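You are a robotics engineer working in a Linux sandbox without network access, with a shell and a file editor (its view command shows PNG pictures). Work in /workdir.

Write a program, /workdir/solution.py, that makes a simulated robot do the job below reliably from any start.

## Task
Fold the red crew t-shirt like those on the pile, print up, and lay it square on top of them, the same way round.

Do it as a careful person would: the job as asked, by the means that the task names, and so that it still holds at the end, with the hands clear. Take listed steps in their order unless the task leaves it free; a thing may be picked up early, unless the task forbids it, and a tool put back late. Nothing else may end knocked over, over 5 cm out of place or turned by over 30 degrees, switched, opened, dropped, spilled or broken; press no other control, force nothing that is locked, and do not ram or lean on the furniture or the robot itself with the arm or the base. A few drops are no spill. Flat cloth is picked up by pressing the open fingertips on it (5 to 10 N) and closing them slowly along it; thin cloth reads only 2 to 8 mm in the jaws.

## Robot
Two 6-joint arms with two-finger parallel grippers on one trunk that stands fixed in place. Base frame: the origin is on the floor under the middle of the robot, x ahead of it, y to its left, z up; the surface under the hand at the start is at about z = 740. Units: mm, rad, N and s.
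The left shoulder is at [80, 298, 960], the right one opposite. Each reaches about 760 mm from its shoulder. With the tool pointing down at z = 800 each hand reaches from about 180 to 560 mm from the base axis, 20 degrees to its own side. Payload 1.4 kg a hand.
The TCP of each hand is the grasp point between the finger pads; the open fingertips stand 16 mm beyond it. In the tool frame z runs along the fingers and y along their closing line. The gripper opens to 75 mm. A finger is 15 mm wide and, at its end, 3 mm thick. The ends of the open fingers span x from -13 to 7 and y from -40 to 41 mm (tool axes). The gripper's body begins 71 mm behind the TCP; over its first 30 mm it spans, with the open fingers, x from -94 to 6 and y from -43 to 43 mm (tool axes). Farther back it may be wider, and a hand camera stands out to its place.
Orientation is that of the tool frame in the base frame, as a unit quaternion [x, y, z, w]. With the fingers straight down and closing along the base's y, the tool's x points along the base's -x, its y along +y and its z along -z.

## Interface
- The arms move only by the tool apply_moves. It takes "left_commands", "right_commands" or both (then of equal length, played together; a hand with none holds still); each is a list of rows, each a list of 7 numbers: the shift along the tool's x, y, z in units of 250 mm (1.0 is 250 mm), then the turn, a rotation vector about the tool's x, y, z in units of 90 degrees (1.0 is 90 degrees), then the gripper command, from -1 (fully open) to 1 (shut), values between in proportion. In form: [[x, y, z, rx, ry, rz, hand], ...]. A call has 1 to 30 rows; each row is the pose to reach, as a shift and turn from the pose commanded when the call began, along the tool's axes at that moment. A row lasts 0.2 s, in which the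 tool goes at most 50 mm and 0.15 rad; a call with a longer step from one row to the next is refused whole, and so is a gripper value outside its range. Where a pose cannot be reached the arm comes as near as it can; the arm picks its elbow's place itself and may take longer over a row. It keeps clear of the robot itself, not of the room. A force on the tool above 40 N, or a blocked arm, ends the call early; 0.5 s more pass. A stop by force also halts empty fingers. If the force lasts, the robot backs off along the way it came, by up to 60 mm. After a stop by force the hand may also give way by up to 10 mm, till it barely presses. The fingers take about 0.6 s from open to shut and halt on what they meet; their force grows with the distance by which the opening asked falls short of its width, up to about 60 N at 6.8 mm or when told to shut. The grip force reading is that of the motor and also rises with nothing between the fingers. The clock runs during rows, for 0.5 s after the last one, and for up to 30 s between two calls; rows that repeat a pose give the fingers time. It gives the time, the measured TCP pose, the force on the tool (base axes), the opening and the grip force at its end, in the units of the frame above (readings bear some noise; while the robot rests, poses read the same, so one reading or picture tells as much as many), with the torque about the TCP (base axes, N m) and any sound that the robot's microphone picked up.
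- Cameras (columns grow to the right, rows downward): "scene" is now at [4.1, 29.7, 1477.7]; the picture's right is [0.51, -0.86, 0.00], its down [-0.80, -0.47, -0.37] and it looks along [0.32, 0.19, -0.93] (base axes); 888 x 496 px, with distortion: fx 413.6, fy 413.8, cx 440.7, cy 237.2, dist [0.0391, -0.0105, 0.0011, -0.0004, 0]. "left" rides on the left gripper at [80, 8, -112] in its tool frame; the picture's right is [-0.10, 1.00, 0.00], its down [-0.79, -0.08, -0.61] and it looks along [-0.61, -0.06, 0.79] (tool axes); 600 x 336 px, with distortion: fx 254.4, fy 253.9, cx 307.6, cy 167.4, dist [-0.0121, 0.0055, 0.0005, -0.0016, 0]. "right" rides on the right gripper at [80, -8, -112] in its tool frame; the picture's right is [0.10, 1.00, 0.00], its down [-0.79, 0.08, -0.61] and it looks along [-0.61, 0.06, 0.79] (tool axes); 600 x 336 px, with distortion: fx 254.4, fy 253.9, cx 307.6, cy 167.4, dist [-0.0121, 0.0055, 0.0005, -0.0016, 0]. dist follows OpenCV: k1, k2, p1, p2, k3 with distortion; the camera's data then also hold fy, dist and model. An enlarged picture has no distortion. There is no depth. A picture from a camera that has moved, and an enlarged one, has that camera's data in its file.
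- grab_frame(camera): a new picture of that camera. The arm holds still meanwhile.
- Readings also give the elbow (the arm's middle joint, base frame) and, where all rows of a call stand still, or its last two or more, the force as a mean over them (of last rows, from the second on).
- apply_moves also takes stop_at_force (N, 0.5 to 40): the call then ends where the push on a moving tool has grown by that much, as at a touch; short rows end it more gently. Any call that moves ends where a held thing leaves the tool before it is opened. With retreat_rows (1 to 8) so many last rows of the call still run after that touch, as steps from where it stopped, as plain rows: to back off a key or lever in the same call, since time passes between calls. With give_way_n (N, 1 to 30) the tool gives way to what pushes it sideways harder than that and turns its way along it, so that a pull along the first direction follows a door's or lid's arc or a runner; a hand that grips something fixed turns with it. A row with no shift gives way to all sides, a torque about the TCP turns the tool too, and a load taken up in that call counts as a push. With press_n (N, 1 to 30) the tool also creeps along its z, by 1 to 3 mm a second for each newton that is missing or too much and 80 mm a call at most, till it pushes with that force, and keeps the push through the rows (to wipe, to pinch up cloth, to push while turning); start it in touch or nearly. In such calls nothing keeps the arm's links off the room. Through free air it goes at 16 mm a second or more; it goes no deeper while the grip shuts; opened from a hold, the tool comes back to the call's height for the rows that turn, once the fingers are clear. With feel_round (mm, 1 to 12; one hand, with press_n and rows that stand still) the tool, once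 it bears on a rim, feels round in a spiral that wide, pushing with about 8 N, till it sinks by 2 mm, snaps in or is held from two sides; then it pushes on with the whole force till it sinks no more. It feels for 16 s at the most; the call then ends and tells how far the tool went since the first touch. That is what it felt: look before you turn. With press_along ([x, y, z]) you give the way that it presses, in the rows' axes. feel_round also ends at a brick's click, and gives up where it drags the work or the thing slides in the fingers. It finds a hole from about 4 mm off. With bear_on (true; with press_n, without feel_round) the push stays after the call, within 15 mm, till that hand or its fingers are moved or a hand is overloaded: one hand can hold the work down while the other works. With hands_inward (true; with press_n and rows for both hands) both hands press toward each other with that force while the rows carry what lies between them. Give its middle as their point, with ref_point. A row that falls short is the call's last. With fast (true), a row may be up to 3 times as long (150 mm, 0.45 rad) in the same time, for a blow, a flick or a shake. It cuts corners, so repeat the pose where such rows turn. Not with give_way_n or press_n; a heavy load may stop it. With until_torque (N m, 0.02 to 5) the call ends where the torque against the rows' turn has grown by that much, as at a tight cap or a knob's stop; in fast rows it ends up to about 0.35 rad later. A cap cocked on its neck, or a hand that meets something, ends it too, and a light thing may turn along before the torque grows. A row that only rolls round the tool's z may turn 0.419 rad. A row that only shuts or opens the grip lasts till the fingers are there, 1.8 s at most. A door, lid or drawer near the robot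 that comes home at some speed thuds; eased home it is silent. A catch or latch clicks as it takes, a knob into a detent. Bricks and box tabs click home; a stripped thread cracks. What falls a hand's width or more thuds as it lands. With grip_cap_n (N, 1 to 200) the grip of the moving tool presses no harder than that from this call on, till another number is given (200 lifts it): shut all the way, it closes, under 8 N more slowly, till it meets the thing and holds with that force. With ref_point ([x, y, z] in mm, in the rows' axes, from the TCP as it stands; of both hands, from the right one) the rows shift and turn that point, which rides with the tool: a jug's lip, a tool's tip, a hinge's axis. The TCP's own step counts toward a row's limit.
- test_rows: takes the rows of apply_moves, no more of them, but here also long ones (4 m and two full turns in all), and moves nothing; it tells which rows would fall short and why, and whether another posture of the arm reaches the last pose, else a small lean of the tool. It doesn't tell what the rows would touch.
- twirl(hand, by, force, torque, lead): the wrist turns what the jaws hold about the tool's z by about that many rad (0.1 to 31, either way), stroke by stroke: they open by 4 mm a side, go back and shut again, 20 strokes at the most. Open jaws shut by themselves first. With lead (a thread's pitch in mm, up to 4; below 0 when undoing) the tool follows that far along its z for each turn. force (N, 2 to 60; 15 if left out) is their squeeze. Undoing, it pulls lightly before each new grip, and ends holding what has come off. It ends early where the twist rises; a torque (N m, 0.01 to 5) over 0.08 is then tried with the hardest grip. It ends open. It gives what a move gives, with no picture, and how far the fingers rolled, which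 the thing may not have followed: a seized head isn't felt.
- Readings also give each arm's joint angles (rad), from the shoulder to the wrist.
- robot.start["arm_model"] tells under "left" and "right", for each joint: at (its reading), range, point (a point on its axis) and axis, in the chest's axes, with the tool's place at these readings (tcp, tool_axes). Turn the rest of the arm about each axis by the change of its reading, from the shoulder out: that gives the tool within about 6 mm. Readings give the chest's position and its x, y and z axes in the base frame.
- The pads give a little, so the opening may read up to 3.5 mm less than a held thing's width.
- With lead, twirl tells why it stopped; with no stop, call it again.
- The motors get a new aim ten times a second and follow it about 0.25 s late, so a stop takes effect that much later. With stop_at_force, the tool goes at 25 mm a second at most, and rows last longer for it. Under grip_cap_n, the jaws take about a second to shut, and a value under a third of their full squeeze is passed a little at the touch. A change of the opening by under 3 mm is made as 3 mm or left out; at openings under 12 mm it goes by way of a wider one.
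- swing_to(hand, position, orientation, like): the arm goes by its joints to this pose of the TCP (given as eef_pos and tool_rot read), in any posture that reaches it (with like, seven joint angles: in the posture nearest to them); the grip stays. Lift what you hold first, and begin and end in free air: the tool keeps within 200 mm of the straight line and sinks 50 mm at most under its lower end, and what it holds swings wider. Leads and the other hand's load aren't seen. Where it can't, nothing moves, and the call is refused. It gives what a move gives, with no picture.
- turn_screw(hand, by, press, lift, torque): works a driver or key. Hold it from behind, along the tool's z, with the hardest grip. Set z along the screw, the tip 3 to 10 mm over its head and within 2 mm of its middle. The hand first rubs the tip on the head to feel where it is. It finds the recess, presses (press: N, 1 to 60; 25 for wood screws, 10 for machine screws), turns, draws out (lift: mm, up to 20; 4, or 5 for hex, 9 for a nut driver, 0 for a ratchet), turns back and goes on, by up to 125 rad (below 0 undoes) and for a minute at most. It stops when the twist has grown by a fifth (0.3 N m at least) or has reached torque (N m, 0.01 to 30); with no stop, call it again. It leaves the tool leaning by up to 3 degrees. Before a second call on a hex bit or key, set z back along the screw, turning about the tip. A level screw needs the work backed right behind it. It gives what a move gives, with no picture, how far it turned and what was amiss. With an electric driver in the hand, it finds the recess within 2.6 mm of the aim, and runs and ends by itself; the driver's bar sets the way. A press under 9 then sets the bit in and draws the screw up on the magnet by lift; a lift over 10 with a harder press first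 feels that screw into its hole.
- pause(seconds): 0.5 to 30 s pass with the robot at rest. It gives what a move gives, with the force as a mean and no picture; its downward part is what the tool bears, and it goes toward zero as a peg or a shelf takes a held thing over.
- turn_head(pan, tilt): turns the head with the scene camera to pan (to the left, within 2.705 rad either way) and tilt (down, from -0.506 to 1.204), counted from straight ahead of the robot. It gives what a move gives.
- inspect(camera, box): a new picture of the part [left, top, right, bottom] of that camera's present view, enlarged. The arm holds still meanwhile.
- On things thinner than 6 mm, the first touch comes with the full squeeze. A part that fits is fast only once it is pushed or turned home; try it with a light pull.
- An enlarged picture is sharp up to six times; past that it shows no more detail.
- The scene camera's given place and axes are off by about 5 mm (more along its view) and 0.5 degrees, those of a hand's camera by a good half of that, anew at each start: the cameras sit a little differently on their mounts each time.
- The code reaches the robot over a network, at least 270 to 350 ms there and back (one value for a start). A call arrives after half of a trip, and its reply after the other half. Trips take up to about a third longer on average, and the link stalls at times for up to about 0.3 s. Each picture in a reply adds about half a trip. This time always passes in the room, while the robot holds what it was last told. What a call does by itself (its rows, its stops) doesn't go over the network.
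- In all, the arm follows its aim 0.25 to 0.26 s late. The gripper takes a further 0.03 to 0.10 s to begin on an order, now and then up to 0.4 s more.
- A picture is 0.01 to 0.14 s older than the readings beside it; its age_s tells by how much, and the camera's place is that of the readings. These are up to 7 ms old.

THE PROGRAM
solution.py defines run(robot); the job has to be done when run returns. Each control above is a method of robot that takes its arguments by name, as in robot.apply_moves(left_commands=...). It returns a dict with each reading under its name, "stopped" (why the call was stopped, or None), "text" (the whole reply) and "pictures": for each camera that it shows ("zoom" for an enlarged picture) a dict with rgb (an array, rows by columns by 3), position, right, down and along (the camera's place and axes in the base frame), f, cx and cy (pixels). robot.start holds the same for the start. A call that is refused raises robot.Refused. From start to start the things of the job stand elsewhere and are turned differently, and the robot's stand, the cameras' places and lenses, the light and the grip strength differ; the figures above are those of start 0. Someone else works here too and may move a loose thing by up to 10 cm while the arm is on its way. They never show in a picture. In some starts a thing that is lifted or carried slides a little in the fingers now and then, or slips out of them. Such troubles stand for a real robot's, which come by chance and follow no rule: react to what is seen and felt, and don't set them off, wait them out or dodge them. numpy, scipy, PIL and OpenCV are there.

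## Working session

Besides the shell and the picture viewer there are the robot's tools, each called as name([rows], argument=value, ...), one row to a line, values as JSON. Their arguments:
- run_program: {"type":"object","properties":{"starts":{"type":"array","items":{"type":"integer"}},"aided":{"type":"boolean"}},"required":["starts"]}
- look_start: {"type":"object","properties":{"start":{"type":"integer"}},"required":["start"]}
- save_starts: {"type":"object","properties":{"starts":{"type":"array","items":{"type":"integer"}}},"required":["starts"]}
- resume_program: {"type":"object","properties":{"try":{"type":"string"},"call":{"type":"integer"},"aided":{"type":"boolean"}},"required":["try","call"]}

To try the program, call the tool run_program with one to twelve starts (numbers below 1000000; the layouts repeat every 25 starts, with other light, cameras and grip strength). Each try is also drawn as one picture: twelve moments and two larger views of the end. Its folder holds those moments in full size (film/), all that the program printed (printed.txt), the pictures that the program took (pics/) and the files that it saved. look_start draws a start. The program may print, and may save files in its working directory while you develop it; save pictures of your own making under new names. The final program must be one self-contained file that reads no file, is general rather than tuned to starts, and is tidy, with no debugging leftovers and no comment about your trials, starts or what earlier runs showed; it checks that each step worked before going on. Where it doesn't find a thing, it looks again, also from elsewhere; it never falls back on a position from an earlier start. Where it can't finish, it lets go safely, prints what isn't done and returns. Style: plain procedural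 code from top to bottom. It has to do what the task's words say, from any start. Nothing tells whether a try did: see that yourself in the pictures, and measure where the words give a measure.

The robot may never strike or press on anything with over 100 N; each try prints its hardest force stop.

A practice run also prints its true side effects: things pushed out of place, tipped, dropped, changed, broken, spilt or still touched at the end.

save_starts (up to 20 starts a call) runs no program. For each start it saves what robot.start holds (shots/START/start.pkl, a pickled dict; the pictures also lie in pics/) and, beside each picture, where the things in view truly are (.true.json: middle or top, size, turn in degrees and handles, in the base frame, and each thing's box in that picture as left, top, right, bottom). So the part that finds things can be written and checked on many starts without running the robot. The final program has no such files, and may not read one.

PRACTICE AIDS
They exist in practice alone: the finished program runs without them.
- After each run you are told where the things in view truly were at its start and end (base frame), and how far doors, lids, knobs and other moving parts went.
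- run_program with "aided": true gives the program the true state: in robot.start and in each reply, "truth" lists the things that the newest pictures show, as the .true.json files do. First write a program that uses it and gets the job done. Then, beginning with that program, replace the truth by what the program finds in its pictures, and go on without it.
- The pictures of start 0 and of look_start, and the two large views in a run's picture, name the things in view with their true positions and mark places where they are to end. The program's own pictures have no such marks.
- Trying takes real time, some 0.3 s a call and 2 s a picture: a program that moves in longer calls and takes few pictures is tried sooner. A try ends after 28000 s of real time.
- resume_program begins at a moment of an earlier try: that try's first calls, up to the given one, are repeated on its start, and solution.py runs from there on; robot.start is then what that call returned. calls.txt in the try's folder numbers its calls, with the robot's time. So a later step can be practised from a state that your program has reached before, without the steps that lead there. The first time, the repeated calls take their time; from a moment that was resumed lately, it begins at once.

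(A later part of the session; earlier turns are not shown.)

run_program(starts=[0,1,2,3,4,5,7,8,9,11,13,18], aided=true)

```text
start 0: the program ran to its end; ended at 34 s after 16 calls; force stops 0; side effects: none; picture: runs/006_start0/film.png
truly, at the start (base frame, mm): red crew t-shirt middle [478.0, 155.0, 757.0], its own corners (two of the hem, then the upper outer ends) [[236.0, 265.0, 742.0], [375.0, -86.0, 742.0], [610.0, -15.0, 766.0], [487.0, 338.0, 753.0]], the middle of its top edge [653.0, 185.0, 742.0], 45% lying open; folded crew t-shirt middle [536.0, -340.0, 769.0], turned -80.0 degrees; folded crew t-shirt middle [538.0, -327.0, 749.0], turned -83.0 degrees
truly, at the end (base frame, mm): red crew t-shirt middle [392.0, 111.0, 750.0], its own corners (two of the hem, then the upper outer ends) [[317.0, 280.0, 744.0], [220.0, -140.0, 742.0], [545.0, -163.0, 741.0], [534.0, 324.0, 741.0]], the middle of its top edge [646.0, 178.0, 742.0], 59% lying open
Failed('a place to pinch is out of reach')

start 1: the program ran to its end; ended at 94 s after 41 calls; force stops 0; side effects: none; picture: runs/006_start1/film.png
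truly, at the start (base frame, mm): red crew t-shirt middle [481.0, 16.0, 757.0], its own corners (two of the hem, then the upper outer ends) [[251.0, 149.0, 742.0], [354.0, -213.0, 742.0], [595.0, -166.0, 766.0], [508.0, 197.0, 753.0]], the middle of its top edge [658.0, 28.0, 742.0], 45% lying open; folded crew t-shirt middle [527.0, -475.0, 769.0], turned -89.0 degrees; folded crew t-shirt middle [532.0, -471.0, 749.0], turned -92.0 degrees
truly, at the end (base frame, mm): red crew t-shirt middle [556.0, 298.0, 761.0], its own corners (two of the hem, then the upper outer ends) [[381.0, 386.0, 760.0], [464.0, 439.0, 764.0], [550.0, 207.0, 742.0], [671.0, 309.0, 748.0]], the middle of its top edge [701.0, 154.0, 765.0], 26% lying open
TypeError('cannot unpack non-iterable NoneType object')

start 2: the program ran to its end; ended at 32 s after 16 calls; force stops 0; side effects: none; picture: runs/006_start2/film.png
truly, at the start (base frame, mm): red crew t-shirt middle [415.0, 130.0, 757.0], its own corners (two of the hem, then the upper outer ends) [[194.0, 278.0, 742.0], [274.0, -91.0, 742.0], [517.0, -59.0, 766.0], [453.0, 309.0, 753.0]], the middle of its top edge [592.0, 131.0, 742.0], 45% lying open; folded crew t-shirt middle [433.0, -337.0, 769.0], turned -75.0 degrees; folded crew t-shirt middle [433.0, -330.0, 749.0], turned -78.0 degrees
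truly, at the end (base frame, mm): red crew t-shirt middle [397.0, 126.0, 751.0], its own corners (two of the hem, then the upper outer ends) [[305.0, 285.0, 742.0], [229.0, -123.0, 744.0], [531.0, -124.0, 741.0], [534.0, 321.0, 749.0]], the middle of its top edge [651.0, 193.0, 742.0], 59% lying open; folded crew t-shirt middle [433.0, -337.0, 769.0], turned -75.0 degrees
Failed('a place to pinch is out of reach')

start 3: the program ran to its end; ended at 152 s after 68 calls; force stops 0; side effects: none; picture: runs/006_start3/film.png
truly, at the start (base frame, mm): red crew t-shirt middle [444.0, 7.0, 757.0], its own corners (two of the hem, then the upper outer ends) [[208.0, 130.0, 742.0], [327.0, -228.0, 742.0], [566.0, -170.0, 766.0], [463.0, 189.0, 753.0]], the middle of its top edge [620.0, 27.0, 742.0], 45% lying open; folded crew t-shirt middle [393.0, -484.0, 769.0], turned -72.0 degrees; folded crew t-shirt middle [393.0, -482.0, 749.0], turned -74.0 degrees
truly, at the end (base frame, mm): red crew t-shirt middle [576.0, -606.0, 770.0], its own corners (two of the hem, then the upper outer ends) [[552.0, -400.0, 781.0], [603.0, -636.0, 745.0], [582.0, -686.0, 759.0], [605.0, -440.0, 741.0]], the middle of its top edge [708.0, -648.0, 741.0], 26% lying open; folded crew t-shirt middle [393.0, -485.0, 769.0], turned -72.0 degrees; folded crew t-shirt middle [393.0, -482.0, 749.0], turned -74.0 degrees
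truly, parts that move: top steel drawer unit drawer slides from 0 (shut) to 445 (open) mm: 0 at the start, 0 to 0 on the way, 0 at the end

start 4: the program ran to its end; ended at 100 s after 41 calls; force stops 0; side effects: none; picture: runs/006_start4/film.png
truly, at the start (base frame, mm): red crew t-shirt middle [418.0, 141.0, 757.0], its own corners (two of the hem, then the upper outer ends) [[192.0, 282.0, 742.0], [284.0, -84.0, 742.0], [526.0, -45.0, 766.0], [450.0, 321.0, 753.0]], the middle of its top edge [595.0, 148.0, 742.0], 45% lying open; folded crew t-shirt middle [452.0, -348.0, 769.0], turned -88.0 degrees; folded crew t-shirt middle [458.0, -343.0, 749.0], turned -91.0 degrees
truly, at the end (base frame, mm): red crew t-shirt middle [556.0, 475.0, 761.0], its own corners (two of the hem, then the upper outer ends) [[369.0, 530.0, 748.0], [520.0, 579.0, 765.0], [490.0, 398.0, 741.0], [655.0, 522.0, 741.0]], the middle of its top edge [674.0, 325.0, 774.0], 30% lying open
TypeError('cannot unpack non-iterable NoneType object')

start 5: the program ran to its end; ended at 92 s after 41 calls; force stops 0; side effects: none; picture: runs/006_start5/film.png
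truly, at the start (base frame, mm): red crew t-shirt middle [476.0, 36.0, 757.0], its own corners (two of the hem, then the upper outer ends) [[243.0, 166.0, 742.0], [352.0, -195.0, 742.0], [592.0, -145.0, 766.0], [499.0, 217.0, 753.0]], the middle of its top edge [652.0, 51.0, 742.0], 46% lying open; folded crew t-shirt middle [424.0, -433.0, 769.0], turned -77.0 degrees; folded crew t-shirt middle [425.0, -424.0, 749.0], turned -80.0 degrees
truly, at the end (base frame, mm): red crew t-shirt middle [583.0, 366.0, 759.0], its own corners (two of the hem, then the upper outer ends) [[378.0, 508.0, 754.0], [537.0, 524.0, 742.0], [541.0, 174.0, 741.0], [608.0, 358.0, 747.0]], the middle of its top edge [758.0, 230.0, 749.0], 37% lying open; folded crew t-shirt middle [424.0, -433.0, 769.0], turned -77.0 degrees; folded crew t-shirt middle [425.0, -424.0, 749.0], turned -80.0 degrees
TypeError('cannot unpack non-iterable NoneType object')

start 7: the program ran to its end; ended at 155 s after 67 calls; force stops 0; side effects: none; picture: runs/006_start7/film.png
truly, at the start (base frame, mm): red crew t-shirt middle [470.0, -24.0, 757.0], its own corners (two of the hem, then the upper outer ends) [[243.0, 115.0, 742.0], [337.0, -250.0, 742.0], [579.0, -209.0, 766.0], [501.0, 156.0, 753.0]], the middle of its top edge [647.0, -16.0, 742.0], 45% lying open; folded crew t-shirt middle [470.0, -487.0, 769.0], turned -96.0 degrees; folded crew t-shirt middle [475.0, -489.0, 749.0], turned -98.0 degrees
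truly, at the end (base frame, mm): red crew t-shirt middle [490.0, -349.0, 783.0], its own corners (two of the hem, then the upper outer ends) [[480.0, -246.0, 742.0], [539.0, -296.0, 741.0], [589.0, -339.0, 764.0], [578.0, -265.0, 746.0]], the middle of its top edge [688.0, -296.0, 751.0], 27% lying open; folded crew t-shirt middle [470.0, -488.0, 769.0], turned -96.0 degrees; folded crew t-shirt middle [475.0, -490.0, 749.0], turned -98.0 degrees

start 8: the program ran to its end; ended at 40 s after 16 calls; force stops 0; side effects: none; picture: runs/006_start8/film.png
truly, at the start (base frame, mm): red crew t-shirt middle [414.0, -40.0, 757.0], its own corners (two of the hem, then the upper outer ends) [[180.0, 86.0, 742.0], [294.0, -273.0, 742.0], [534.0, -219.0, 766.0], [434.0, 142.0, 753.0]], the middle of its top edge [590.0, -22.0, 742.0], 45% lying open; folded crew t-shirt middle [478.0, -509.0, 769.0], turned -95.0 degrees; folded crew t-shirt middle [483.0, -512.0, 749.0], turned -98.0 degrees
truly, at the end (base frame, mm): red crew t-shirt middle [443.0, 70.0, 751.0], its own corners (two of the hem, then the upper outer ends) [[301.0, 187.0, 745.0], [221.0, -221.0, 742.0], [698.0, -142.0, 741.0], [471.0, 225.0, 741.0]], the middle of its top edge [695.0, 196.0, 745.0], 60% lying open; folded crew t-shirt middle [478.0, -509.0, 769.0], turned -95.0 degrees; folded crew t-shirt middle [483.0, -512.0, 749.0], turned -98.0 degrees
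Failed('a place to pinch is out of reach')

start 9: the program ran to its end; ended at 33 s after 16 calls; force stops 0; side effects: none; picture: runs/006_start9/film.png
truly, at the start (base frame, mm): red crew t-shirt middle [513.0, 157.0, 757.0], its own corners (two of the hem, then the upper outer ends) [[292.0, 305.0, 742.0], [372.0, -64.0, 742.0], [615.0, -32.0, 766.0], [551.0, 336.0, 753.0]], the middle of its top edge [690.0, 158.0, 742.0], 45% lying open; folded crew t-shirt middle [513.0, -342.0, 769.0], turned -91.0 degrees; folded crew t-shirt middle [519.0, -341.0, 749.0], turned -94.0 degrees
truly, at the end (base frame, mm): red crew t-shirt middle [400.0, 98.0, 749.0], its own corners (two of the hem, then the upper outer ends) [[311.0, 251.0, 741.0], [235.0, -156.0, 742.0], [545.0, -177.0, 741.0], [506.0, 310.0, 741.0]], the middle of its top edge [672.0, 139.0, 742.0], 63% lying open
Failed('a place to pinch is out of reach')

start 11: the program ran to its end; ended at 37 s after 16 calls; force stops 0; side effects: none; picture: runs/006_start11/film.png
truly, at the start (base frame, mm): red crew t-shirt middle [473.0, 103.0, 757.0], its own corners (two of the hem, then the upper outer ends) [[241.0, 234.0, 742.0], [348.0, -128.0, 742.0], [589.0, -78.0, 766.0], [497.0, 284.0, 753.0]], the middle of its top edge [649.0, 117.0, 742.0], 45% lying open; folded crew t-shirt middle [478.0, -356.0, 769.0], turned -95.0 degrees; folded crew t-shirt middle [482.0, -359.0, 749.0], turned -97.0 degrees
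truly, at the end (base frame, mm): red crew t-shirt middle [393.0, 96.0, 750.0], its own corners (two of the hem, then the upper outer ends) [[293.0, 251.0, 742.0], [229.0, -157.0, 743.0], [546.0, -185.0, 741.0], [490.0, 306.0, 741.0]], the middle of its top edge [658.0, 146.0, 742.0], 62% lying open
Failed('a place to pinch is out of reach')

start 13: the program ran to its end; ended at 95 s after 41 calls; force stops 0; side effects: none; picture: runs/006_start13/film.png
truly, at the start (base frame, mm): red crew t-shirt middle [466.0, 126.0, 757.0], its own corners (two of the hem, then the upper outer ends) [[281.0, 317.0, 742.0], [282.0, -60.0, 742.0], [526.0, -81.0, 766.0], [541.0, 293.0, 753.0]], the middle of its top edge [640.0, 89.0, 742.0], 46% lying open; folded crew t-shirt middle [438.0, -398.0, 769.0], turned -93.0 degrees; folded crew t-shirt middle [443.0, -399.0, 749.0], turned -96.0 degrees
truly, at the end (base frame, mm): red crew t-shirt middle [503.0, -115.0, 758.0], its own corners (two of the hem, then the upper outer ends) [[461.0, 133.0, 742.0], [415.0, -245.0, 748.0], [445.0, -154.0, 768.0], [706.0, -133.0, 758.0]], the middle of its top edge [376.0, -195.0, 767.0], 30% lying open; folded crew t-shirt middle [438.0, -398.0, 769.0], turned -93.0 degrees; folded crew t-shirt middle [443.0, -399.0, 749.0], turned -96.0 degrees
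Failed('a place to pinch is out of reach')

start 18: the program ran to its end; ended at 89 s after 41 calls; force stops 0; side effects: none; picture: runs/006_start18/film.png
truly, at the start (base frame, mm): red crew t-shirt middle [436.0, 8.0, 757.0], its own corners (two of the hem, then the upper outer ends) [[201.0, 133.0, 742.0], [317.0, -226.0, 742.0], [556.0, -170.0, 766.0], [456.0, 190.0, 753.0]], the middle of its top edge [612.0, 26.0, 742.0], 45% lying open; folded crew t-shirt middle [506.0, -504.0, 769.0], turned -85.0 degrees; folded crew t-shirt middle [509.0, -495.0, 749.0], turned -87.0 degrees
truly, at the end (base frame, mm): red crew t-shirt middle [530.0, 147.0, 765.0], its own corners (two of the hem, then the upper outer ends) [[222.0, 135.0, 743.0], [428.0, 37.0, 742.0], [589.0, 110.0, 741.0], [630.0, 199.0, 764.0]], the middle of its top edge [736.0, 167.0, 766.0], 22% lying open
TypeError('cannot unpack non-iterable NoneType object')
```

```bash
cd /workdir; ls; ls dev runs; cat dev/lib.py
```

```text
__pycache__
dev
pics
runs
shots
solution.py
start0
dev:
dbg.py
e1.py
e2.py
e3.py
fake.py
lib.py
lib0.py
mk.sh
mont.py
t_kin.py
t_vis.py
tv.py

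runs:
002_start0
003_start0
005_start0
005_start25
005_start50
005_start75
006_start0
006_start1
006_start11
006_start13
006_start18
006_start2
006_start3
006_start4
006_start5
006_start7
006_start8
006_start9
import cv2
import numpy as np
from scipy import ndimage
from scipy.spatial.transform import Rotation as Rot, Slerp

HANDS = ("left", "right")
SIDE = {"left": 1.0, "right": -1.0}
DOWN = np.diag([-1.0, 1.0, -1.0])
TABLE = 740.0
PILE_TOP = 779.0
CELL = 2.0
GRID = np.stack(np.meshgrid(np.arange(960.0, 100.0, -CELL), np.arange(820.0, -820.0, -CELL), indexing="ij"), -1)

now = {}
aim = {}
grip = {}


# ---------------------------------------------------------------- geometry

def unit(v):
    return np.asarray(v, float) / max(np.linalg.norm(v), 1e-9)


def at(xy, z):
    return np.array([xy[0], xy[1], z], float)


def left_of(v):
    return np.array([-v[1], v[0]])


def angle_of(v):
    return float(np.degrees(np.arctan2(v[1], v[0])))


def heading(degrees):
    return np.array([np.cos(np.radians(degrees)), np.sin(np.radians(degrees))])


def wrap(degrees):
    return (degrees + 180.0) % 360.0 - 180.0


def from_shoulder(hand, p):
    return np.array([p[0] - 60.0, p[1] - 300.0 * SIDE[hand]])


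def joints(hand, p, R):
    w = p - 166.2 * R[:, 2] - 44.0 * R[:, 0] - [60.0, 300.0 * SIDE[hand], 960.0]
    out = unit([w[0], w[1], 0.0])
    across = np.array([-out[1], out[0], 0.0])
    pitch = np.arctan2(-R[2, 2], R[:, 2] @ out)
    r, h = w @ out - 74.0 * np.cos(pitch) - 20.0, w[2] + 74.0 * np.sin(pitch)
    d = np.hypot(r, h)
    if d > 513.0:
        return None, (513.0 - d) / 100.0
    elbow = np.arccos(np.clip((264.0 ** 2 + 252.2 ** 2 - d * d) / (2 * 264.0 * 252.2), -1, 1))
    q2 = np.arctan2(r, h) - np.arccos(np.clip((264.0 ** 2 + d * d - 252.2 ** 2) / (2 * 264.0 * d), -1, 1))
    q4 = pitch - (q2 - elbow + np.pi / 2) - 0.240
    q5 = np.arcsin(np.clip(R[:, 2] @ across, -1, 1))
    x0 = -np.sin(pitch) * out - [0, 0, np.cos(pitch)]
    q6 = np.arctan2(np.cross(x0, R[:, 0]) @ R[:, 2], x0 @ R[:, 0])
    q = np.array([np.arctan2(out[1], out[0]), q2, elbow + 0.0975, q4, q5, q6])
    room = min(2.059 - q2, q2 + 1.536, (513.0 - d) / 100.0, q[2] - 0.3, 1.536 - abs(q4), 1.536 - abs(q5), 2.059 - abs(q6))
    for offset, radius in (((80, 0, -112), 26), ((-44, 0, -135), 36), ((0, 45, -90), 10), ((0, -45, -90), 10)):
        part = p + R @ offset
        room = min(room, max(part[0] - 160 - radius, abs(part[1]) - 420 - radius, part[2] - 900 - radius) / 100.0)
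    return q, room


def tool(hand, p, yaw, lean, level):
    """Tool axes for fingers turned by yaw and leaning away from the shoulder; level keeps both tips at one height."""
    bearing = angle_of(from_shoulder(hand, p))
    yaw = bearing + np.clip(yaw - bearing, -112.0, 112.0)
    way = yaw if level else bearing
    return Rot.from_euler("ZYZ", [way, -lean, yaw - way], degrees=True).as_matrix() @ DOWN


def pose(hand, p, yaw):
    """The most upright carrying pose that the arm reaches at p, and the room that it leaves."""
    best = None
    for lean in sorted(range(-30, 150, 2), key=abs):
        R = tool(hand, p, yaw, lean, False)
        room = joints(hand, p, R)[1]
        if best is None or room > best[1]:
            best = R, room
        if room > 0.07:
            break
    return best


def pinch_pose(hand, xy, yaw, surface):
    """Tool axes and yaw for a pinch at xy, as near to the given yaw as the arm's reach allows; None if out of reach."""
    bearing = angle_of(from_shoulder(hand, xy))
    options = []
    for turn in range(0, 121, 6):
        turned = yaw + np.clip(bearing - yaw, -turn, turn)
        options += [(turn + 0.6 * abs(lean), turned, lean, True) for lean in range(-26, 43, 2)]
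        options += [(turn + 2.0 * abs(lean), turned, lean, False) for lean in range(-4, 9, 2)]
    for _, turned, lean, level in sorted(options):
        R = tool(hand, xy, turned, lean, level)
        if joints(hand, at(xy, surface + 5), R)[1] > 0.05 and joints(hand, at(xy, surface + 75), R)[1] > 0.02:
            return R, turned
    return None


# ---------------------------------------------------------------- moving

def note(reply):
    now.update(reply)


def measured(hand):
    return np.array(now[hand + "_eef_pos"], float), Rot.from_quat(now[hand + "_tool_rot"]).as_matrix()


def send(robot, rows, **options):
    """rows: hand -> list of (position, rotation, opening)."""
    count = len(next(iter(rows.values())))
    for first in range(0, count, 30):
        args = {}
        for hand, steps in rows.items():
            p0, R0 = aim[hand]
            part = steps[first:first + 30]
            args[hand + "_commands"] = [
                [*(R0.T @ (p - p0) / 250.0), *(Rot.from_matrix(R0.T @ R).as_rotvec() / (np.pi / 2)),
                 float(np.clip(1.0 - g / 37.5, -1, 1))] for p, R, g in part]
            aim[hand], grip[hand] = part[-1][:2], part[-1][2]
        reply = robot.apply_moves(**args, **options)
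        note(reply)
        log_extra(reply)
        for hand in rows:
            if reply["stopped"] or any(key.startswith(hand + " hand") for key in reply):
                aim[hand] = measured(hand)
        if reply["stopped"]:
            return False
    return True


def move(robot, goals, step=45.0, opening=None, **options):
    """goals: hand -> list of (position, rotation); the same count for both hands."""
    rows = {hand: [] for hand in goals}
    last = {hand: aim[hand] for hand in goals}
    for k in range(len(next(iter(goals.values())))):
        turns = {h: Rot.from_matrix(last[h][1].T @ goals[h][k][1]).as_rotvec() for h in goals}
        n = int(np.ceil(max(max(np.linalg.norm(goals[h][k][0] - last[h][0]) / step, np.linalg.norm(turns[h]) / 0.145, 1e-3) for h in goals)))
        for h in goals:
            for i in range(1, n + 1):
                rows[h].append((last[h][0] + (goals[h][k][0] - last[h][0]) * i / n,
                                last[h][1] @ Rot.from_rotvec(turns[h] * i / n).as_matrix(),
                                grip[h] if opening is None else opening))
            last[h] = goals[h][k]
    return send(robot, rows, **options)


def carry(robot, ways, step=40.0, opening=None, end=None):
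    """Moves the hands together through their way points (x, y, z, yaw), leaning the tools only as far as needed."""
    tracks = {}
    for hand, way in ways.items():
        way = np.array([[*aim[hand][0], yaw_of(hand)], *way], float)
        fine = np.concatenate([np.linspace(a, b, 5)[1:] for a, b in zip(way, way[1:])])
        turns = [aim[hand][1]] + [pose(hand, w[:3], w[3])[0] for w in fine]
        if end:
            turns[-1] = end[hand]
        tracks[hand] = np.vstack([aim[hand][0], fine[:, :3]]), Rot.from_matrix(turns)
    cost = np.max([np.maximum(np.linalg.norm(np.diff(p, axis=0), axis=1) / step, (R[:-1].inv() * R[1:]).magnitude() / 0.145)
                   for p, R in tracks.values()], axis=0)
    clock = np.concatenate([[0.0], np.cumsum(cost + 1e-6)])
    ticks = np.linspace(0.0, clock[-1], int(np.ceil(clock[-1])) + 1)[1:]
    rows = {}
    for hand, (p, R) in tracks.items():
        places = np.stack([np.interp(ticks, clock, column) for column in p.T], 1)
        rows[hand] = [(place, turn, grip[hand] if opening is None else opening) for place, turn in zip(places, Slerp(clock, R)(ticks).as_matrix())]
    done = send(robot, rows)
    log('carry')
    return done


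def yaw_of(hand):
    p, R = aim[hand]
    upright = Rot.align_vectors([[0.0, 0.0, -1.0]], [R[:, 2]])[0].as_matrix() @ R
    bearing = angle_of(from_shoulder(hand, p))
    return bearing + wrap(angle_of(-upright[:2, 0]) - bearing)


def park(robot, hands=HANDS):
    ways = {}
    for hand in hands:
        p, s = aim[hand][0], SIDE[hand]
        if np.linalg.norm(p - [120, s * 560, 1000]) > 30:
            ways[hand] = [(max(p[0], 280), p[1], max(p[2], 900), yaw_of(hand)), (330, s * max(420, s * p[1]), 980, s * 30), (120, s * 560, 1000, s * 60)]
    if ways:
        carry(robot, ways, step=49)
    for hand in hands:
        aim[hand] = measured(hand)


def pinch(robot, spots, opening=36.0, surface=TABLE):
    """spots: hand -> (xy, yaw)"""
    poses = {h: pinch_pose(h, *spots[h], surface) for h in spots}
    say('pinch', {h: (spots[h][0].round(), round(spots[h][1]), poses[h] and (round(poses[h][1]), round(np.degrees(np.arccos(-poses[h][0][2, 2] * .999999))))) for h in spots})
    if any(p is None for p in poses.values()):
        raise Failed("a place to pinch is out of reach")
    carry(robot, {h: [(max(xy[0], 280), xy[1], surface + 150, poses[h][1])] for h, (xy, _) in spots.items()}, step=49, opening=opening)
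    move(robot, {h: [(at(xy, surface + 75), poses[h][0])] for h, (xy, _) in spots.items()})
    log('hover')
    for h in spots: snap(robot, h)
    rows = {}
    for h, (xy, _) in spots.items():
        out = from_shoulder(h, xy)
        stretch = (np.linalg.norm(out) / 620.0) ** 2
        touch = surface + 18.0 + 6.0 * stretch
        rows[h] = [(at(xy - unit(out) * 0.4 * stretch * max(-dz, 0), touch + dz), poses[h][0], opening) for dz in (35, 20, 10, 4, -2, -9, -16)]
        rows[h] += [(*rows[h][-1][:2], opening * share) for share in P['close']]
    send(robot, rows)
    log('closed')


def let_go(robot, hands, opening=30.0):
    send(robot, {h: [(*aim[h], opening)] for h in hands})
    move(robot, {h: [(aim[h][0] - 40 * aim[h][1][:, 2] + [0, 0, 20], aim[h][1])] for h in hands}, step=25)
    log('released')


# ---------------------------------------------------------------- seeing

def project(picture, points):
    d = points - picture["position"]
    depth = np.maximum(d @ picture["along"], 1.0)
    x, y = d @ picture["right"] / depth, d @ picture["down"] / depth
    if "dist" in picture:
        k1, k2, p1, p2, k3 = picture["dist"]
        r2 = np.minimum(x * x + y * y, 3.0)
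        gain = 1 + k1 * r2 + k2 * r2 ** 2 + k3 * r2 ** 3
        x, y = x * gain + 2 * p1 * x * y + p2 * (r2 + 2 * x * x), y * gain + p1 * (r2 + 2 * y * y) + 2 * p2 * x * y
    return np.stack([picture["cx"] + picture["f"] * x, picture["cy"] + picture.get("fy", picture["f"]) * y], -1)


def from_above(picture, z):
    pixels = project(picture, np.dstack([GRID, np.full(GRID.shape[:2], z)])).astype(np.float32)
    return cv2.remap(picture["rgb"], pixels[..., 0], pixels[..., 1], cv2.INTER_LINEAR).astype(np.float32)


def disc(radius):
    size = 2 * int(round(radius / CELL)) + 1
    return cv2.getStructuringElement(cv2.MORPH_ELLIPSE, (size, size))


def morph(mask, operation, radius):
    return cv2.morphologyEx(mask.astype(np.uint8), operation, disc(radius)) > 0


def colours(view):
    """Masks of the cloth and of the white and the yellow of its print."""
    r, g, b = np.moveaxis(cv2.GaussianBlur(view, (0, 0), 0.7) + 4.0, -1, 0)
    red = (r > 1.45 * g) & (r > 1.3 * b)
    cloth = morph(ndimage.binary_fill_holes(morph(red, cv2.MORPH_CLOSE, 4)), cv2.MORPH_OPEN, 4)
    if not cloth.any():
        return cloth, cloth, cloth
    ink = morph(cloth, cv2.MORPH_ERODE, 6) & (g > 0.58 * r) & (g > 1.9 * np.median(g[cloth]))
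    return cloth, ink & (b > 0.68 * g), ink & (b < 0.58 * g)


def blobs(mask, least_area):
    labels, count = ndimage.label(mask)
    found = [labels == i + 1 for i in range(count)]
    return sorted((m for m in found if m.sum() * CELL ** 2 >= least_area), key=lambda m: -m.sum())


def prints(white, yellow):
    """For each print in view, the middle of its round emblem and the direction towards the collar."""
    found = []
    for word in blobs(morph(yellow, cv2.MORPH_CLOSE, 8), 500):
        foot = GRID[word].mean(0)
        ink = GRID[white] - foot
        ink = ink[np.linalg.norm(ink, axis=1) < 145]
        if len(ink) < 200:
            continue
        up = unit(ink.mean(0))
        turns = angle_of(up) + np.arange(-25, 25.1, 0.5)
        sharpness = [np.square(ndimage.gaussian_filter1d(np.histogram(ink @ heading(t), 300, (-150, 150))[0].astype(float), 2)).sum() for t in turns]
        up = heading(turns[np.argmax(ndimage.gaussian_filter1d(sharpness, 3))])
        emblem = ink[ink @ up > 52]
        across = np.mean(np.percentile(emblem @ left_of(up), [3, 97])) if len(emblem) > 60 else 0.0
        found.append((foot + 90.0 * up + across * left_of(up), up))
    return found


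def covered(mask, points):
    cells = np.round((GRID[0, 0] - points) / CELL).astype(int)
    inside = ((cells >= 0) & (cells < mask.shape)).all(-1)
    cells = np.clip(cells, 0, np.array(mask.shape) - 1)
    return mask[cells[..., 0], cells[..., 1]] & inside


def run_length(mask, start, way):
    """How far the mask reaches from start in the given direction."""
    steps = np.arange(0.0, 900.0)
    lines = start + steps[None, :, None] * way + np.arange(-8, 9, 4)[:, None, None] * left_of(way)
    return float(np.median(np.argmin(covered(mask, lines), axis=1)))


def photo(robot, low=(150, -800), high=(900, 780)):
    """An enlarged head picture of that part of the table."""
    corners = np.array([[x, y, TABLE] for x in (low[0], high[0]) for y in (low[1], high[1])], float)
    pixels = project(now["head"], corners)
    size = now["head"]["rgb"].shape[1::-1]
    box = [*np.clip(pixels.min(0), 0, size), *np.clip(pixels.max(0), 0, size)]
    reply = robot.inspect(camera="scene", box=[int(v) for v in box])
    log_truth(reply)
    return reply["pictures"]["zoom"]


def find_pile(picture):
    """Middle of the pile's top face and the direction to its collar."""
    cloth, white, yellow = colours(from_above(picture, PILE_TOP))
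    best = None
    for emblem, up in prints(white, yellow):
        heights = np.arange(-110.0, 111.0, 10.0)
        right = np.array([run_length(cloth, emblem + h * up, -left_of(up)) for h in heights])
        slope, reach = np.polyfit(heights, right, 1)
        misfit = abs(reach - 137) + 3 * np.std(right - slope * heights) + 100 * abs(slope)
        if best is None or misfit < best[0]:
            along = unit(up - slope * left_of(up))
            far = np.mean([run_length(cloth, emblem + s * left_of(along), along) for s in (-110, 110)])
            best = misfit, emblem, along, reach, far, up
    say('pile', best)
    return None if best is None or best[0] > 45 else (best[1], best[2])


def rectangle(middle, up, half_length, half_width):
    return (np.abs((GRID - middle) @ up) <= half_length) & (np.abs((GRID - middle) @ left_of(up)) <= half_width)


def find_shirt(picture, pile):
    """The loose shirt's outline mask, and its print if that shows."""
    cloth, white, yellow = colours(from_above(picture, TABLE + 4))
    eye = picture["position"]
    corners = np.array([pile[0] + a * 192 * pile[1] + b * 150 * left_of(pile[1]) for a in (-1, 1) for b in (-1, 1)])
    shadow = eye[:2] + (corners - eye[:2]) * (eye[2] - TABLE) / (eye[2] - PILE_TOP)
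    hidden = np.zeros(cloth.shape, np.uint8)
    cells = np.round((GRID[0, 0] - np.vstack([corners, shadow])) / CELL).astype(np.int32)[:, ::-1]
    cv2.fillConvexPoly(hidden, cv2.convexHull(cells), 1)
    pieces = blobs(morph(cloth & (hidden == 0), cv2.MORPH_OPEN, 8), 20000)
    if not pieces:
        raise Failed("the shirt is not in view")
    shirt = morph(pieces[0], cv2.MORPH_DILATE, 8) & cloth & (hidden == 0)
    found = prints(white & shirt, yellow & shirt)
    return shirt, found[0] if found else None


class Failed(Exception):
    pass
```

```bash
cd /workdir; cat dev/dbg.py; cat dev/e3.py; cat dev/mk.sh dev/mont.py dev/tv.py
```

```text
import time
T0 = time.time()
P = {'close': (0.0,), 'span': 640}
def say(*a):
    with np.printoptions(precision=2, suppress=True):
        open('log.txt', 'a').write(' '.join(str(x) for x in a).replace('array', '').replace('np.float64', '') + '\n')
def log(tag):
    f = lambda v: '(' + ','.join(f'{x:.0f}' for x in v) + ')'
    say(f"[{now['time_s']:.0f}s/{time.time()-T0:.0f}] {tag}", *[f"| {h[0]} {f(now[h+'_eef_pos'])} e{f(measured(h)[0]-aim[h][0])} F{f(now[h+'_force'])} w{now[h+'_gripper_width']} g{now[h+'_gripper_force']:.0f}" for h in HANDS])
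def log_extra(reply):
    extra = [k for k in reply if not k.startswith(('left_', 'right_', 'chest', 'head', 'time_s', 'text', 'stopped', 'pictures', 'truth', 'stops so')) and 'joints allow' not in k]
    if extra or reply['stopped']: say('   EXTRA', reply['stopped'], {k: reply[k] for k in extra})
def log_truth(reply):
    for t in reply.get('truth') or []:
        if t['name'].startswith('red'): say('   truth', str({k: v for k, v in t.items() if k not in ('name', 'box', 'corners')}).replace('.0', '').replace("'", ''))
def snap(robot, camera='scene'):
    r = robot.grab_frame(camera=camera)
    if camera == 'scene': log_truth(r)

HALF = 140.0

def pile_edge(pile):
    return max((pile[0] + a * 190 * pile[1] + 150 * left_of(pile[1]))[1] for a in (-1, 1))

def shake_top(robot, pile, shirt, mark):
    emblem, up = mark
    points = GRID[morph(shirt, cv2.MORPH_OPEN, 10)]
    spots, local = {}, {}
    for h in HANDS:
        out = SIDE[h] * left_of(up)
        corner = points[np.argmax(points @ (out - 0.5 * up))]
        inner = corner + 28 * up - 60 * out
        spot = inner + (run_length(shirt, inner, out) - 20) * out
        spots[h] = spot, angle_of(up)
        local[h] = (spot - emblem) @ up, (spot - emblem) @ left_of(up)
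    pinch(robot, spots, opening=56)
    middle = max(pile_edge(pile) + 270, 0)
    drop = 185 - np.mean([local[h][0] for h in HANDS])
    ways = {}
    for h in HANDS:
        y = middle + local[h][1] - np.mean([local[k][1] for k in HANDS]) - SIDE[h] * 8
        more = 185 - local[h][0] - drop
        z = TABLE + more
        far = 700 - 0.5 * max(middle - 60, 0)
        ways[h] = [(aim[h][0][0] + 30, aim[h][0][1], TABLE + 120, 0), (560, y, z + drop - 60, 0), (far - 40, y, z + drop + 70, 0), (far, y, z + drop + 50, 0)]
        ways[h] += [(far - 20, y, z + drop - 10, 0), (far - 170, y, z + drop - 90, 0), (290, y, z + max(drop - 300, 90), 0), (max(650 - drop - more + 20, 215), y, TABLE + 35, 0)]
    carry(robot, {h: w[:4] for h, w in ways.items()})
    snap(robot)
    carry(robot, {h: w[4:] for h, w in ways.items()})
    let_go(robot, HANDS)
    park(robot)

def hang_by_shoulders(robot, pile, shirt, mark):
    emblem, up = mark
    spots = {}
    for h in HANDS:
        chest = emblem + SIDE[h] * HALF * left_of(up)
        top = run_length(shirt, chest, up)
        say('shoulder', h, top)
        spots[h] = chest + (top - 22) * up, angle_of(up)
    pinch(robot, spots)
    middle = max(pile_edge(pile) + 300, 30)
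    ways = {}
    for h in HANDS:
        y = middle + SIDE[h] * (HALF - 8)
        ways[h] = [(aim[h][0][0] - 30, aim[h][0][1], TABLE + 130, 0), (450, y, 1200, 0), (360, y, 1470, 0), (290, y, 1470, 0), (320, y, 1400, 0), (480, y, 1290, 0), (660, y, 1130, 0)]
    carry(robot, {h: w[:4] for h, w in ways.items()})
    snap(robot)
    carry(robot, {h: w[4:] for h, w in ways.items()})
    snap(robot)
    let_go(robot, ['left'])
    park(robot, ['left'])

def first_side(robot, pile, shirt):
    points = GRID[morph(shirt, cv2.MORPH_OPEN, 6)]
    corner = points[np.argmax(points @ [-1, -0.7])]
    hem = np.array([[corner[0] + 110 - run_length(shirt, corner + [110, d], np.array([-1.0, 0])), corner[1] + d] for d in (50, 88, 130)])
    say('hem', corner, hem.ravel())
    pinch(robot, {'left': (hem[1] + [20, 0], 15)})
    y = pile_edge(pile) + 55
    span = P['span']
    r, l = aim['right'][0], aim['left'][0]
    z = TABLE
    carry(robot, {'right': [(r[0], r[1], r[2], 0), (600, y, 1250, -45), (620, y, 1290, -85), (670, y, 1260, -90)],
                  'left': [(l[0] + 20, l[1] + 40, z + 130, 10), (420, y + span - 200, 1100, -30), (620, y + span, 1290, -75), (670, y + span, 1260, -75)]})
    snap(robot)
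    way = lambda y, yaw: [(640, y, z + 440, yaw), (430, y, z + 215, yaw), (245, y, z + 28, yaw)]
    carry(robot, {'right': way(y, -90), 'left': way(y + span, -75)})
    ease(robot)
    let_go(robot, HANDS)
    park(robot)

def ease(robot):
    move(robot, {h: [(at(measured(h)[0], aim[h][0][2]), aim[h][1])] for h in HANDS})

def second_side(robot, pile, shirt, mark):
    emblem, up = mark
    far = left_of(up)
    chest = emblem + HALF * far
    top = run_length(shirt, chest, up)
    length = run_length(shirt, emblem, -up)
    low = emblem - (length - 50) * up
    low = low + (2 * HALF - run_length(shirt, low, -far)) * far
    hem = low - (run_length(shirt, low, -up) - 20) * up
    say('second', 'top', top, 'length', length, 'near', run_length(shirt, emblem, -far), 'hem flap', run_length(shirt, low, far))
    pinch(robot, {'right': (chest + (top - 20) * up, angle_of(-up)), 'left': (hem, angle_of(-up))})
    start = {h: aim[h] for h in HANDS}
    ways = {h: [(*(aim[h][0][:2] - back * far), TABLE + high, yaw_of(h)) for back, high in ((20, 70), (150, 200), (235, 255), (225, 200), (150, 145), (0, 30))] for h in HANDS}
    carry(robot, {h: w[:3] for h, w in ways.items()}, step=35)
    snap(robot)
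    carry(robot, {h: w[3:] for h, w in ways.items()}, step=35)
    let_go(robot, HANDS)
    park(robot)

def onto_pile(robot, pile, shirt, mark):
    emblem, up = mark
    far = left_of(up)
    waist = emblem - 172 * up
    a, b = run_length(shirt, waist, far), run_length(shirt, waist, -far)
    say('waist', a, b)
    pinch(robot, {'left': (waist + (a - 16) * far, angle_of(up) + 45), 'right': (waist - (b - 16) * far, angle_of(up) + 62)}, opening=44)
    middle, along = pile
    corner = middle - 165 * along + (HALF - 14) * left_of(along)
    for turn in range(0, 60, 2):
        way = heading(angle_of(along) + turn)
        if pose('left', at(corner + 330 * way, PILE_TOP + 375), 30)[1] > 0.03:
            break
    say('turn', turn)
    width = a + b - 32
    ways = {}
    for h in HANDS:
        end = corner - (h == 'right') * width * left_of(way)
        p, yaw = aim[h][0], yaw_of(h)
        mid = np.array([430, 80]) + SIDE[h] * width / 2 * heading(45)
        ways[h] = [(p[0], p[1], TABLE + 200, yaw), (p[0], p[1], TABLE + 400, yaw), (*mid, TABLE + 440, yaw + 45), (*(np.array([480, -60]) + SIDE[h] * width / 2 * heading(90)), TABLE + 440, yaw + 90), (*(end + 330 * way), PILE_TOP + 385, yaw + 90),
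                   (*(end + 325 * way), PILE_TOP + 345, yaw + 90), (*end, PILE_TOP + 35, yaw + 90)]
    carry(robot, {h: w[:2] for h, w in ways.items()}, step=30)
    snap(robot)
    carry(robot, {h: w[2:5] for h, w in ways.items()}, step=30)
    snap(robot)
    carry(robot, {h: w[5:] for h, w in ways.items()}, step=30)
    let_go(robot, HANDS)
    park(robot)

def run(robot):
    note(robot.start)
    for h in HANDS:
        aim[h], grip[h] = measured(h), 75.0
    v = int(robot.start['pictures']['scene']['f'] * 10)
    P['close'] = (0.0,) if v % 2 else (0.5, 0.0)
    P['span'] = 640
    say(P)
    park(robot)
    robot.turn_head(pan=0.0, tilt=1.0)
    now['head'] = robot.grab_frame(camera='scene')['pictures']['scene']
    try:
        picture = photo(robot)
        pile = find_pile(picture)
        shake_top(robot, pile, *find_shirt(picture, pile))
        hang_by_shoulders(robot, pile, *find_shirt(photo(robot), pile))
        first_side(robot, pile, find_shirt(photo(robot), pile)[0])
        second_side(robot, pile, *find_shirt(photo(robot), pile))
        onto_pile(robot, pile, *find_shirt(photo(robot), pile))
        photo(robot)
    except Exception as e:
        import traceback; say(traceback.format_exc()); print(repr(e))
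#!/bin/bash
cd /workdir; cat dev/lib.py "$@" > solution.py; python3 -m py_compile solution.py && date
import sys,glob,cv2,numpy as np,os
sys.path.insert(0,'/workdir/dev')
run=sys.argv[1]; pat=sys.argv[2:] or ['*']
fs=sorted(set(f for p in pat for f in glob.glob(f'/workdir/runs/{run}/pics/{p}.png') if '/000_' not in f))
ims=[]; C=int(os.environ.get('C',4)); W=int(os.environ.get('W',390))
for f in fs:
    im=cv2.imread(f)
    if 'scene' in f: im=im[0:440,100:760]
    im=cv2.resize(im,(W,W*2//3),interpolation=cv2.INTER_AREA); im=np.clip(im*1.3,0,255).astype(np.uint8)
    cv2.putText(im,f.split('/')[-3][4:]+' '+f.split('/')[-1][:-4],(3,14),0,.5,(0,255,255),1); ims.append(im)
while len(ims)%C: ims.append(ims[0]*0)
cv2.imwrite('/tmp/a.png',np.vstack([np.hstack(ims[i:i+C]) for i in range(0,len(ims),C)]))
import json, numpy as np, cv2, sys
def load(path):
    c=json.load(open(path.replace('.png','.json')))
    c={k:(np.array(v) if isinstance(v,list) else v) for k,v in c.items()}
    c['rgb']=cv2.imread(path)[:,:,::-1].copy()
    return c
def project(c,P):
    d=np.asarray(P,float)-c['position']
    z=d@c['along']; x=d@c['right']/z; y=d@c['down']/z
    if 'dist' in c:
        k1,k2,p1,p2,k3=c['dist']; r2=x*x+y*y; g=1+k1*r2+k2*r2**2+k3*r2**3
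        x,y=x*g+2*p1*x*y+p2*(r2+2*x*x),y*g+p1*(r2+2*y*y)+2*p2*x*y
    return np.stack([c['cx']+c['f']*x,c['cy']+c.get('fy',c['f'])*y],-1)
def top(c,z=742,x0=50,x1=1000,y0=-800,y1=900,res=1.25,grid=True,gain=1.0):
    xs=np.arange(x1,x0,-res); ys=np.arange(y1,y0,-res)
    X,Y=np.meshgrid(xs,ys,indexing='ij')
    uv=project(c,np.stack([X,Y,np.full_like(X,z,dtype=float)],-1)).astype(np.float32)
    im=cv2.remap(c['rgb'],uv[...,0],uv[...,1],cv2.INTER_CUBIC)[:,:,::-1].copy()
    im=np.clip(im*gain,0,255).astype(np.uint8)
    if grid:
        o=im.copy()
        for x in range(int(np.ceil(x0/100))*100,int(x1),100):
            r=int((x1-x)/res); cv2.line(o,(0,r),(im.shape[1],r),(255,255,0),1); cv2.putText(im,str(x),(2,r-2),0,.4,(0,255,255),1);cv2.putText(o,str(x),(2,r-2),0,.4,(0,255,255),1)
        for y in range(int(np.ceil(y0/100))*100,int(y1),100):
            r=int((y1-y)/res); cv2.line(o,(r,0),(r,im.shape[0]),(255,255,0),1); cv2.putText(im,str(y),(r+2,12),0,.4,(0,255,255),1);cv2.putText(o,str(y),(r+2,12),0,.4,(0,255,255),1)
        im=cv2.addWeighted(im,.75,o,.25,0)
    return im
```

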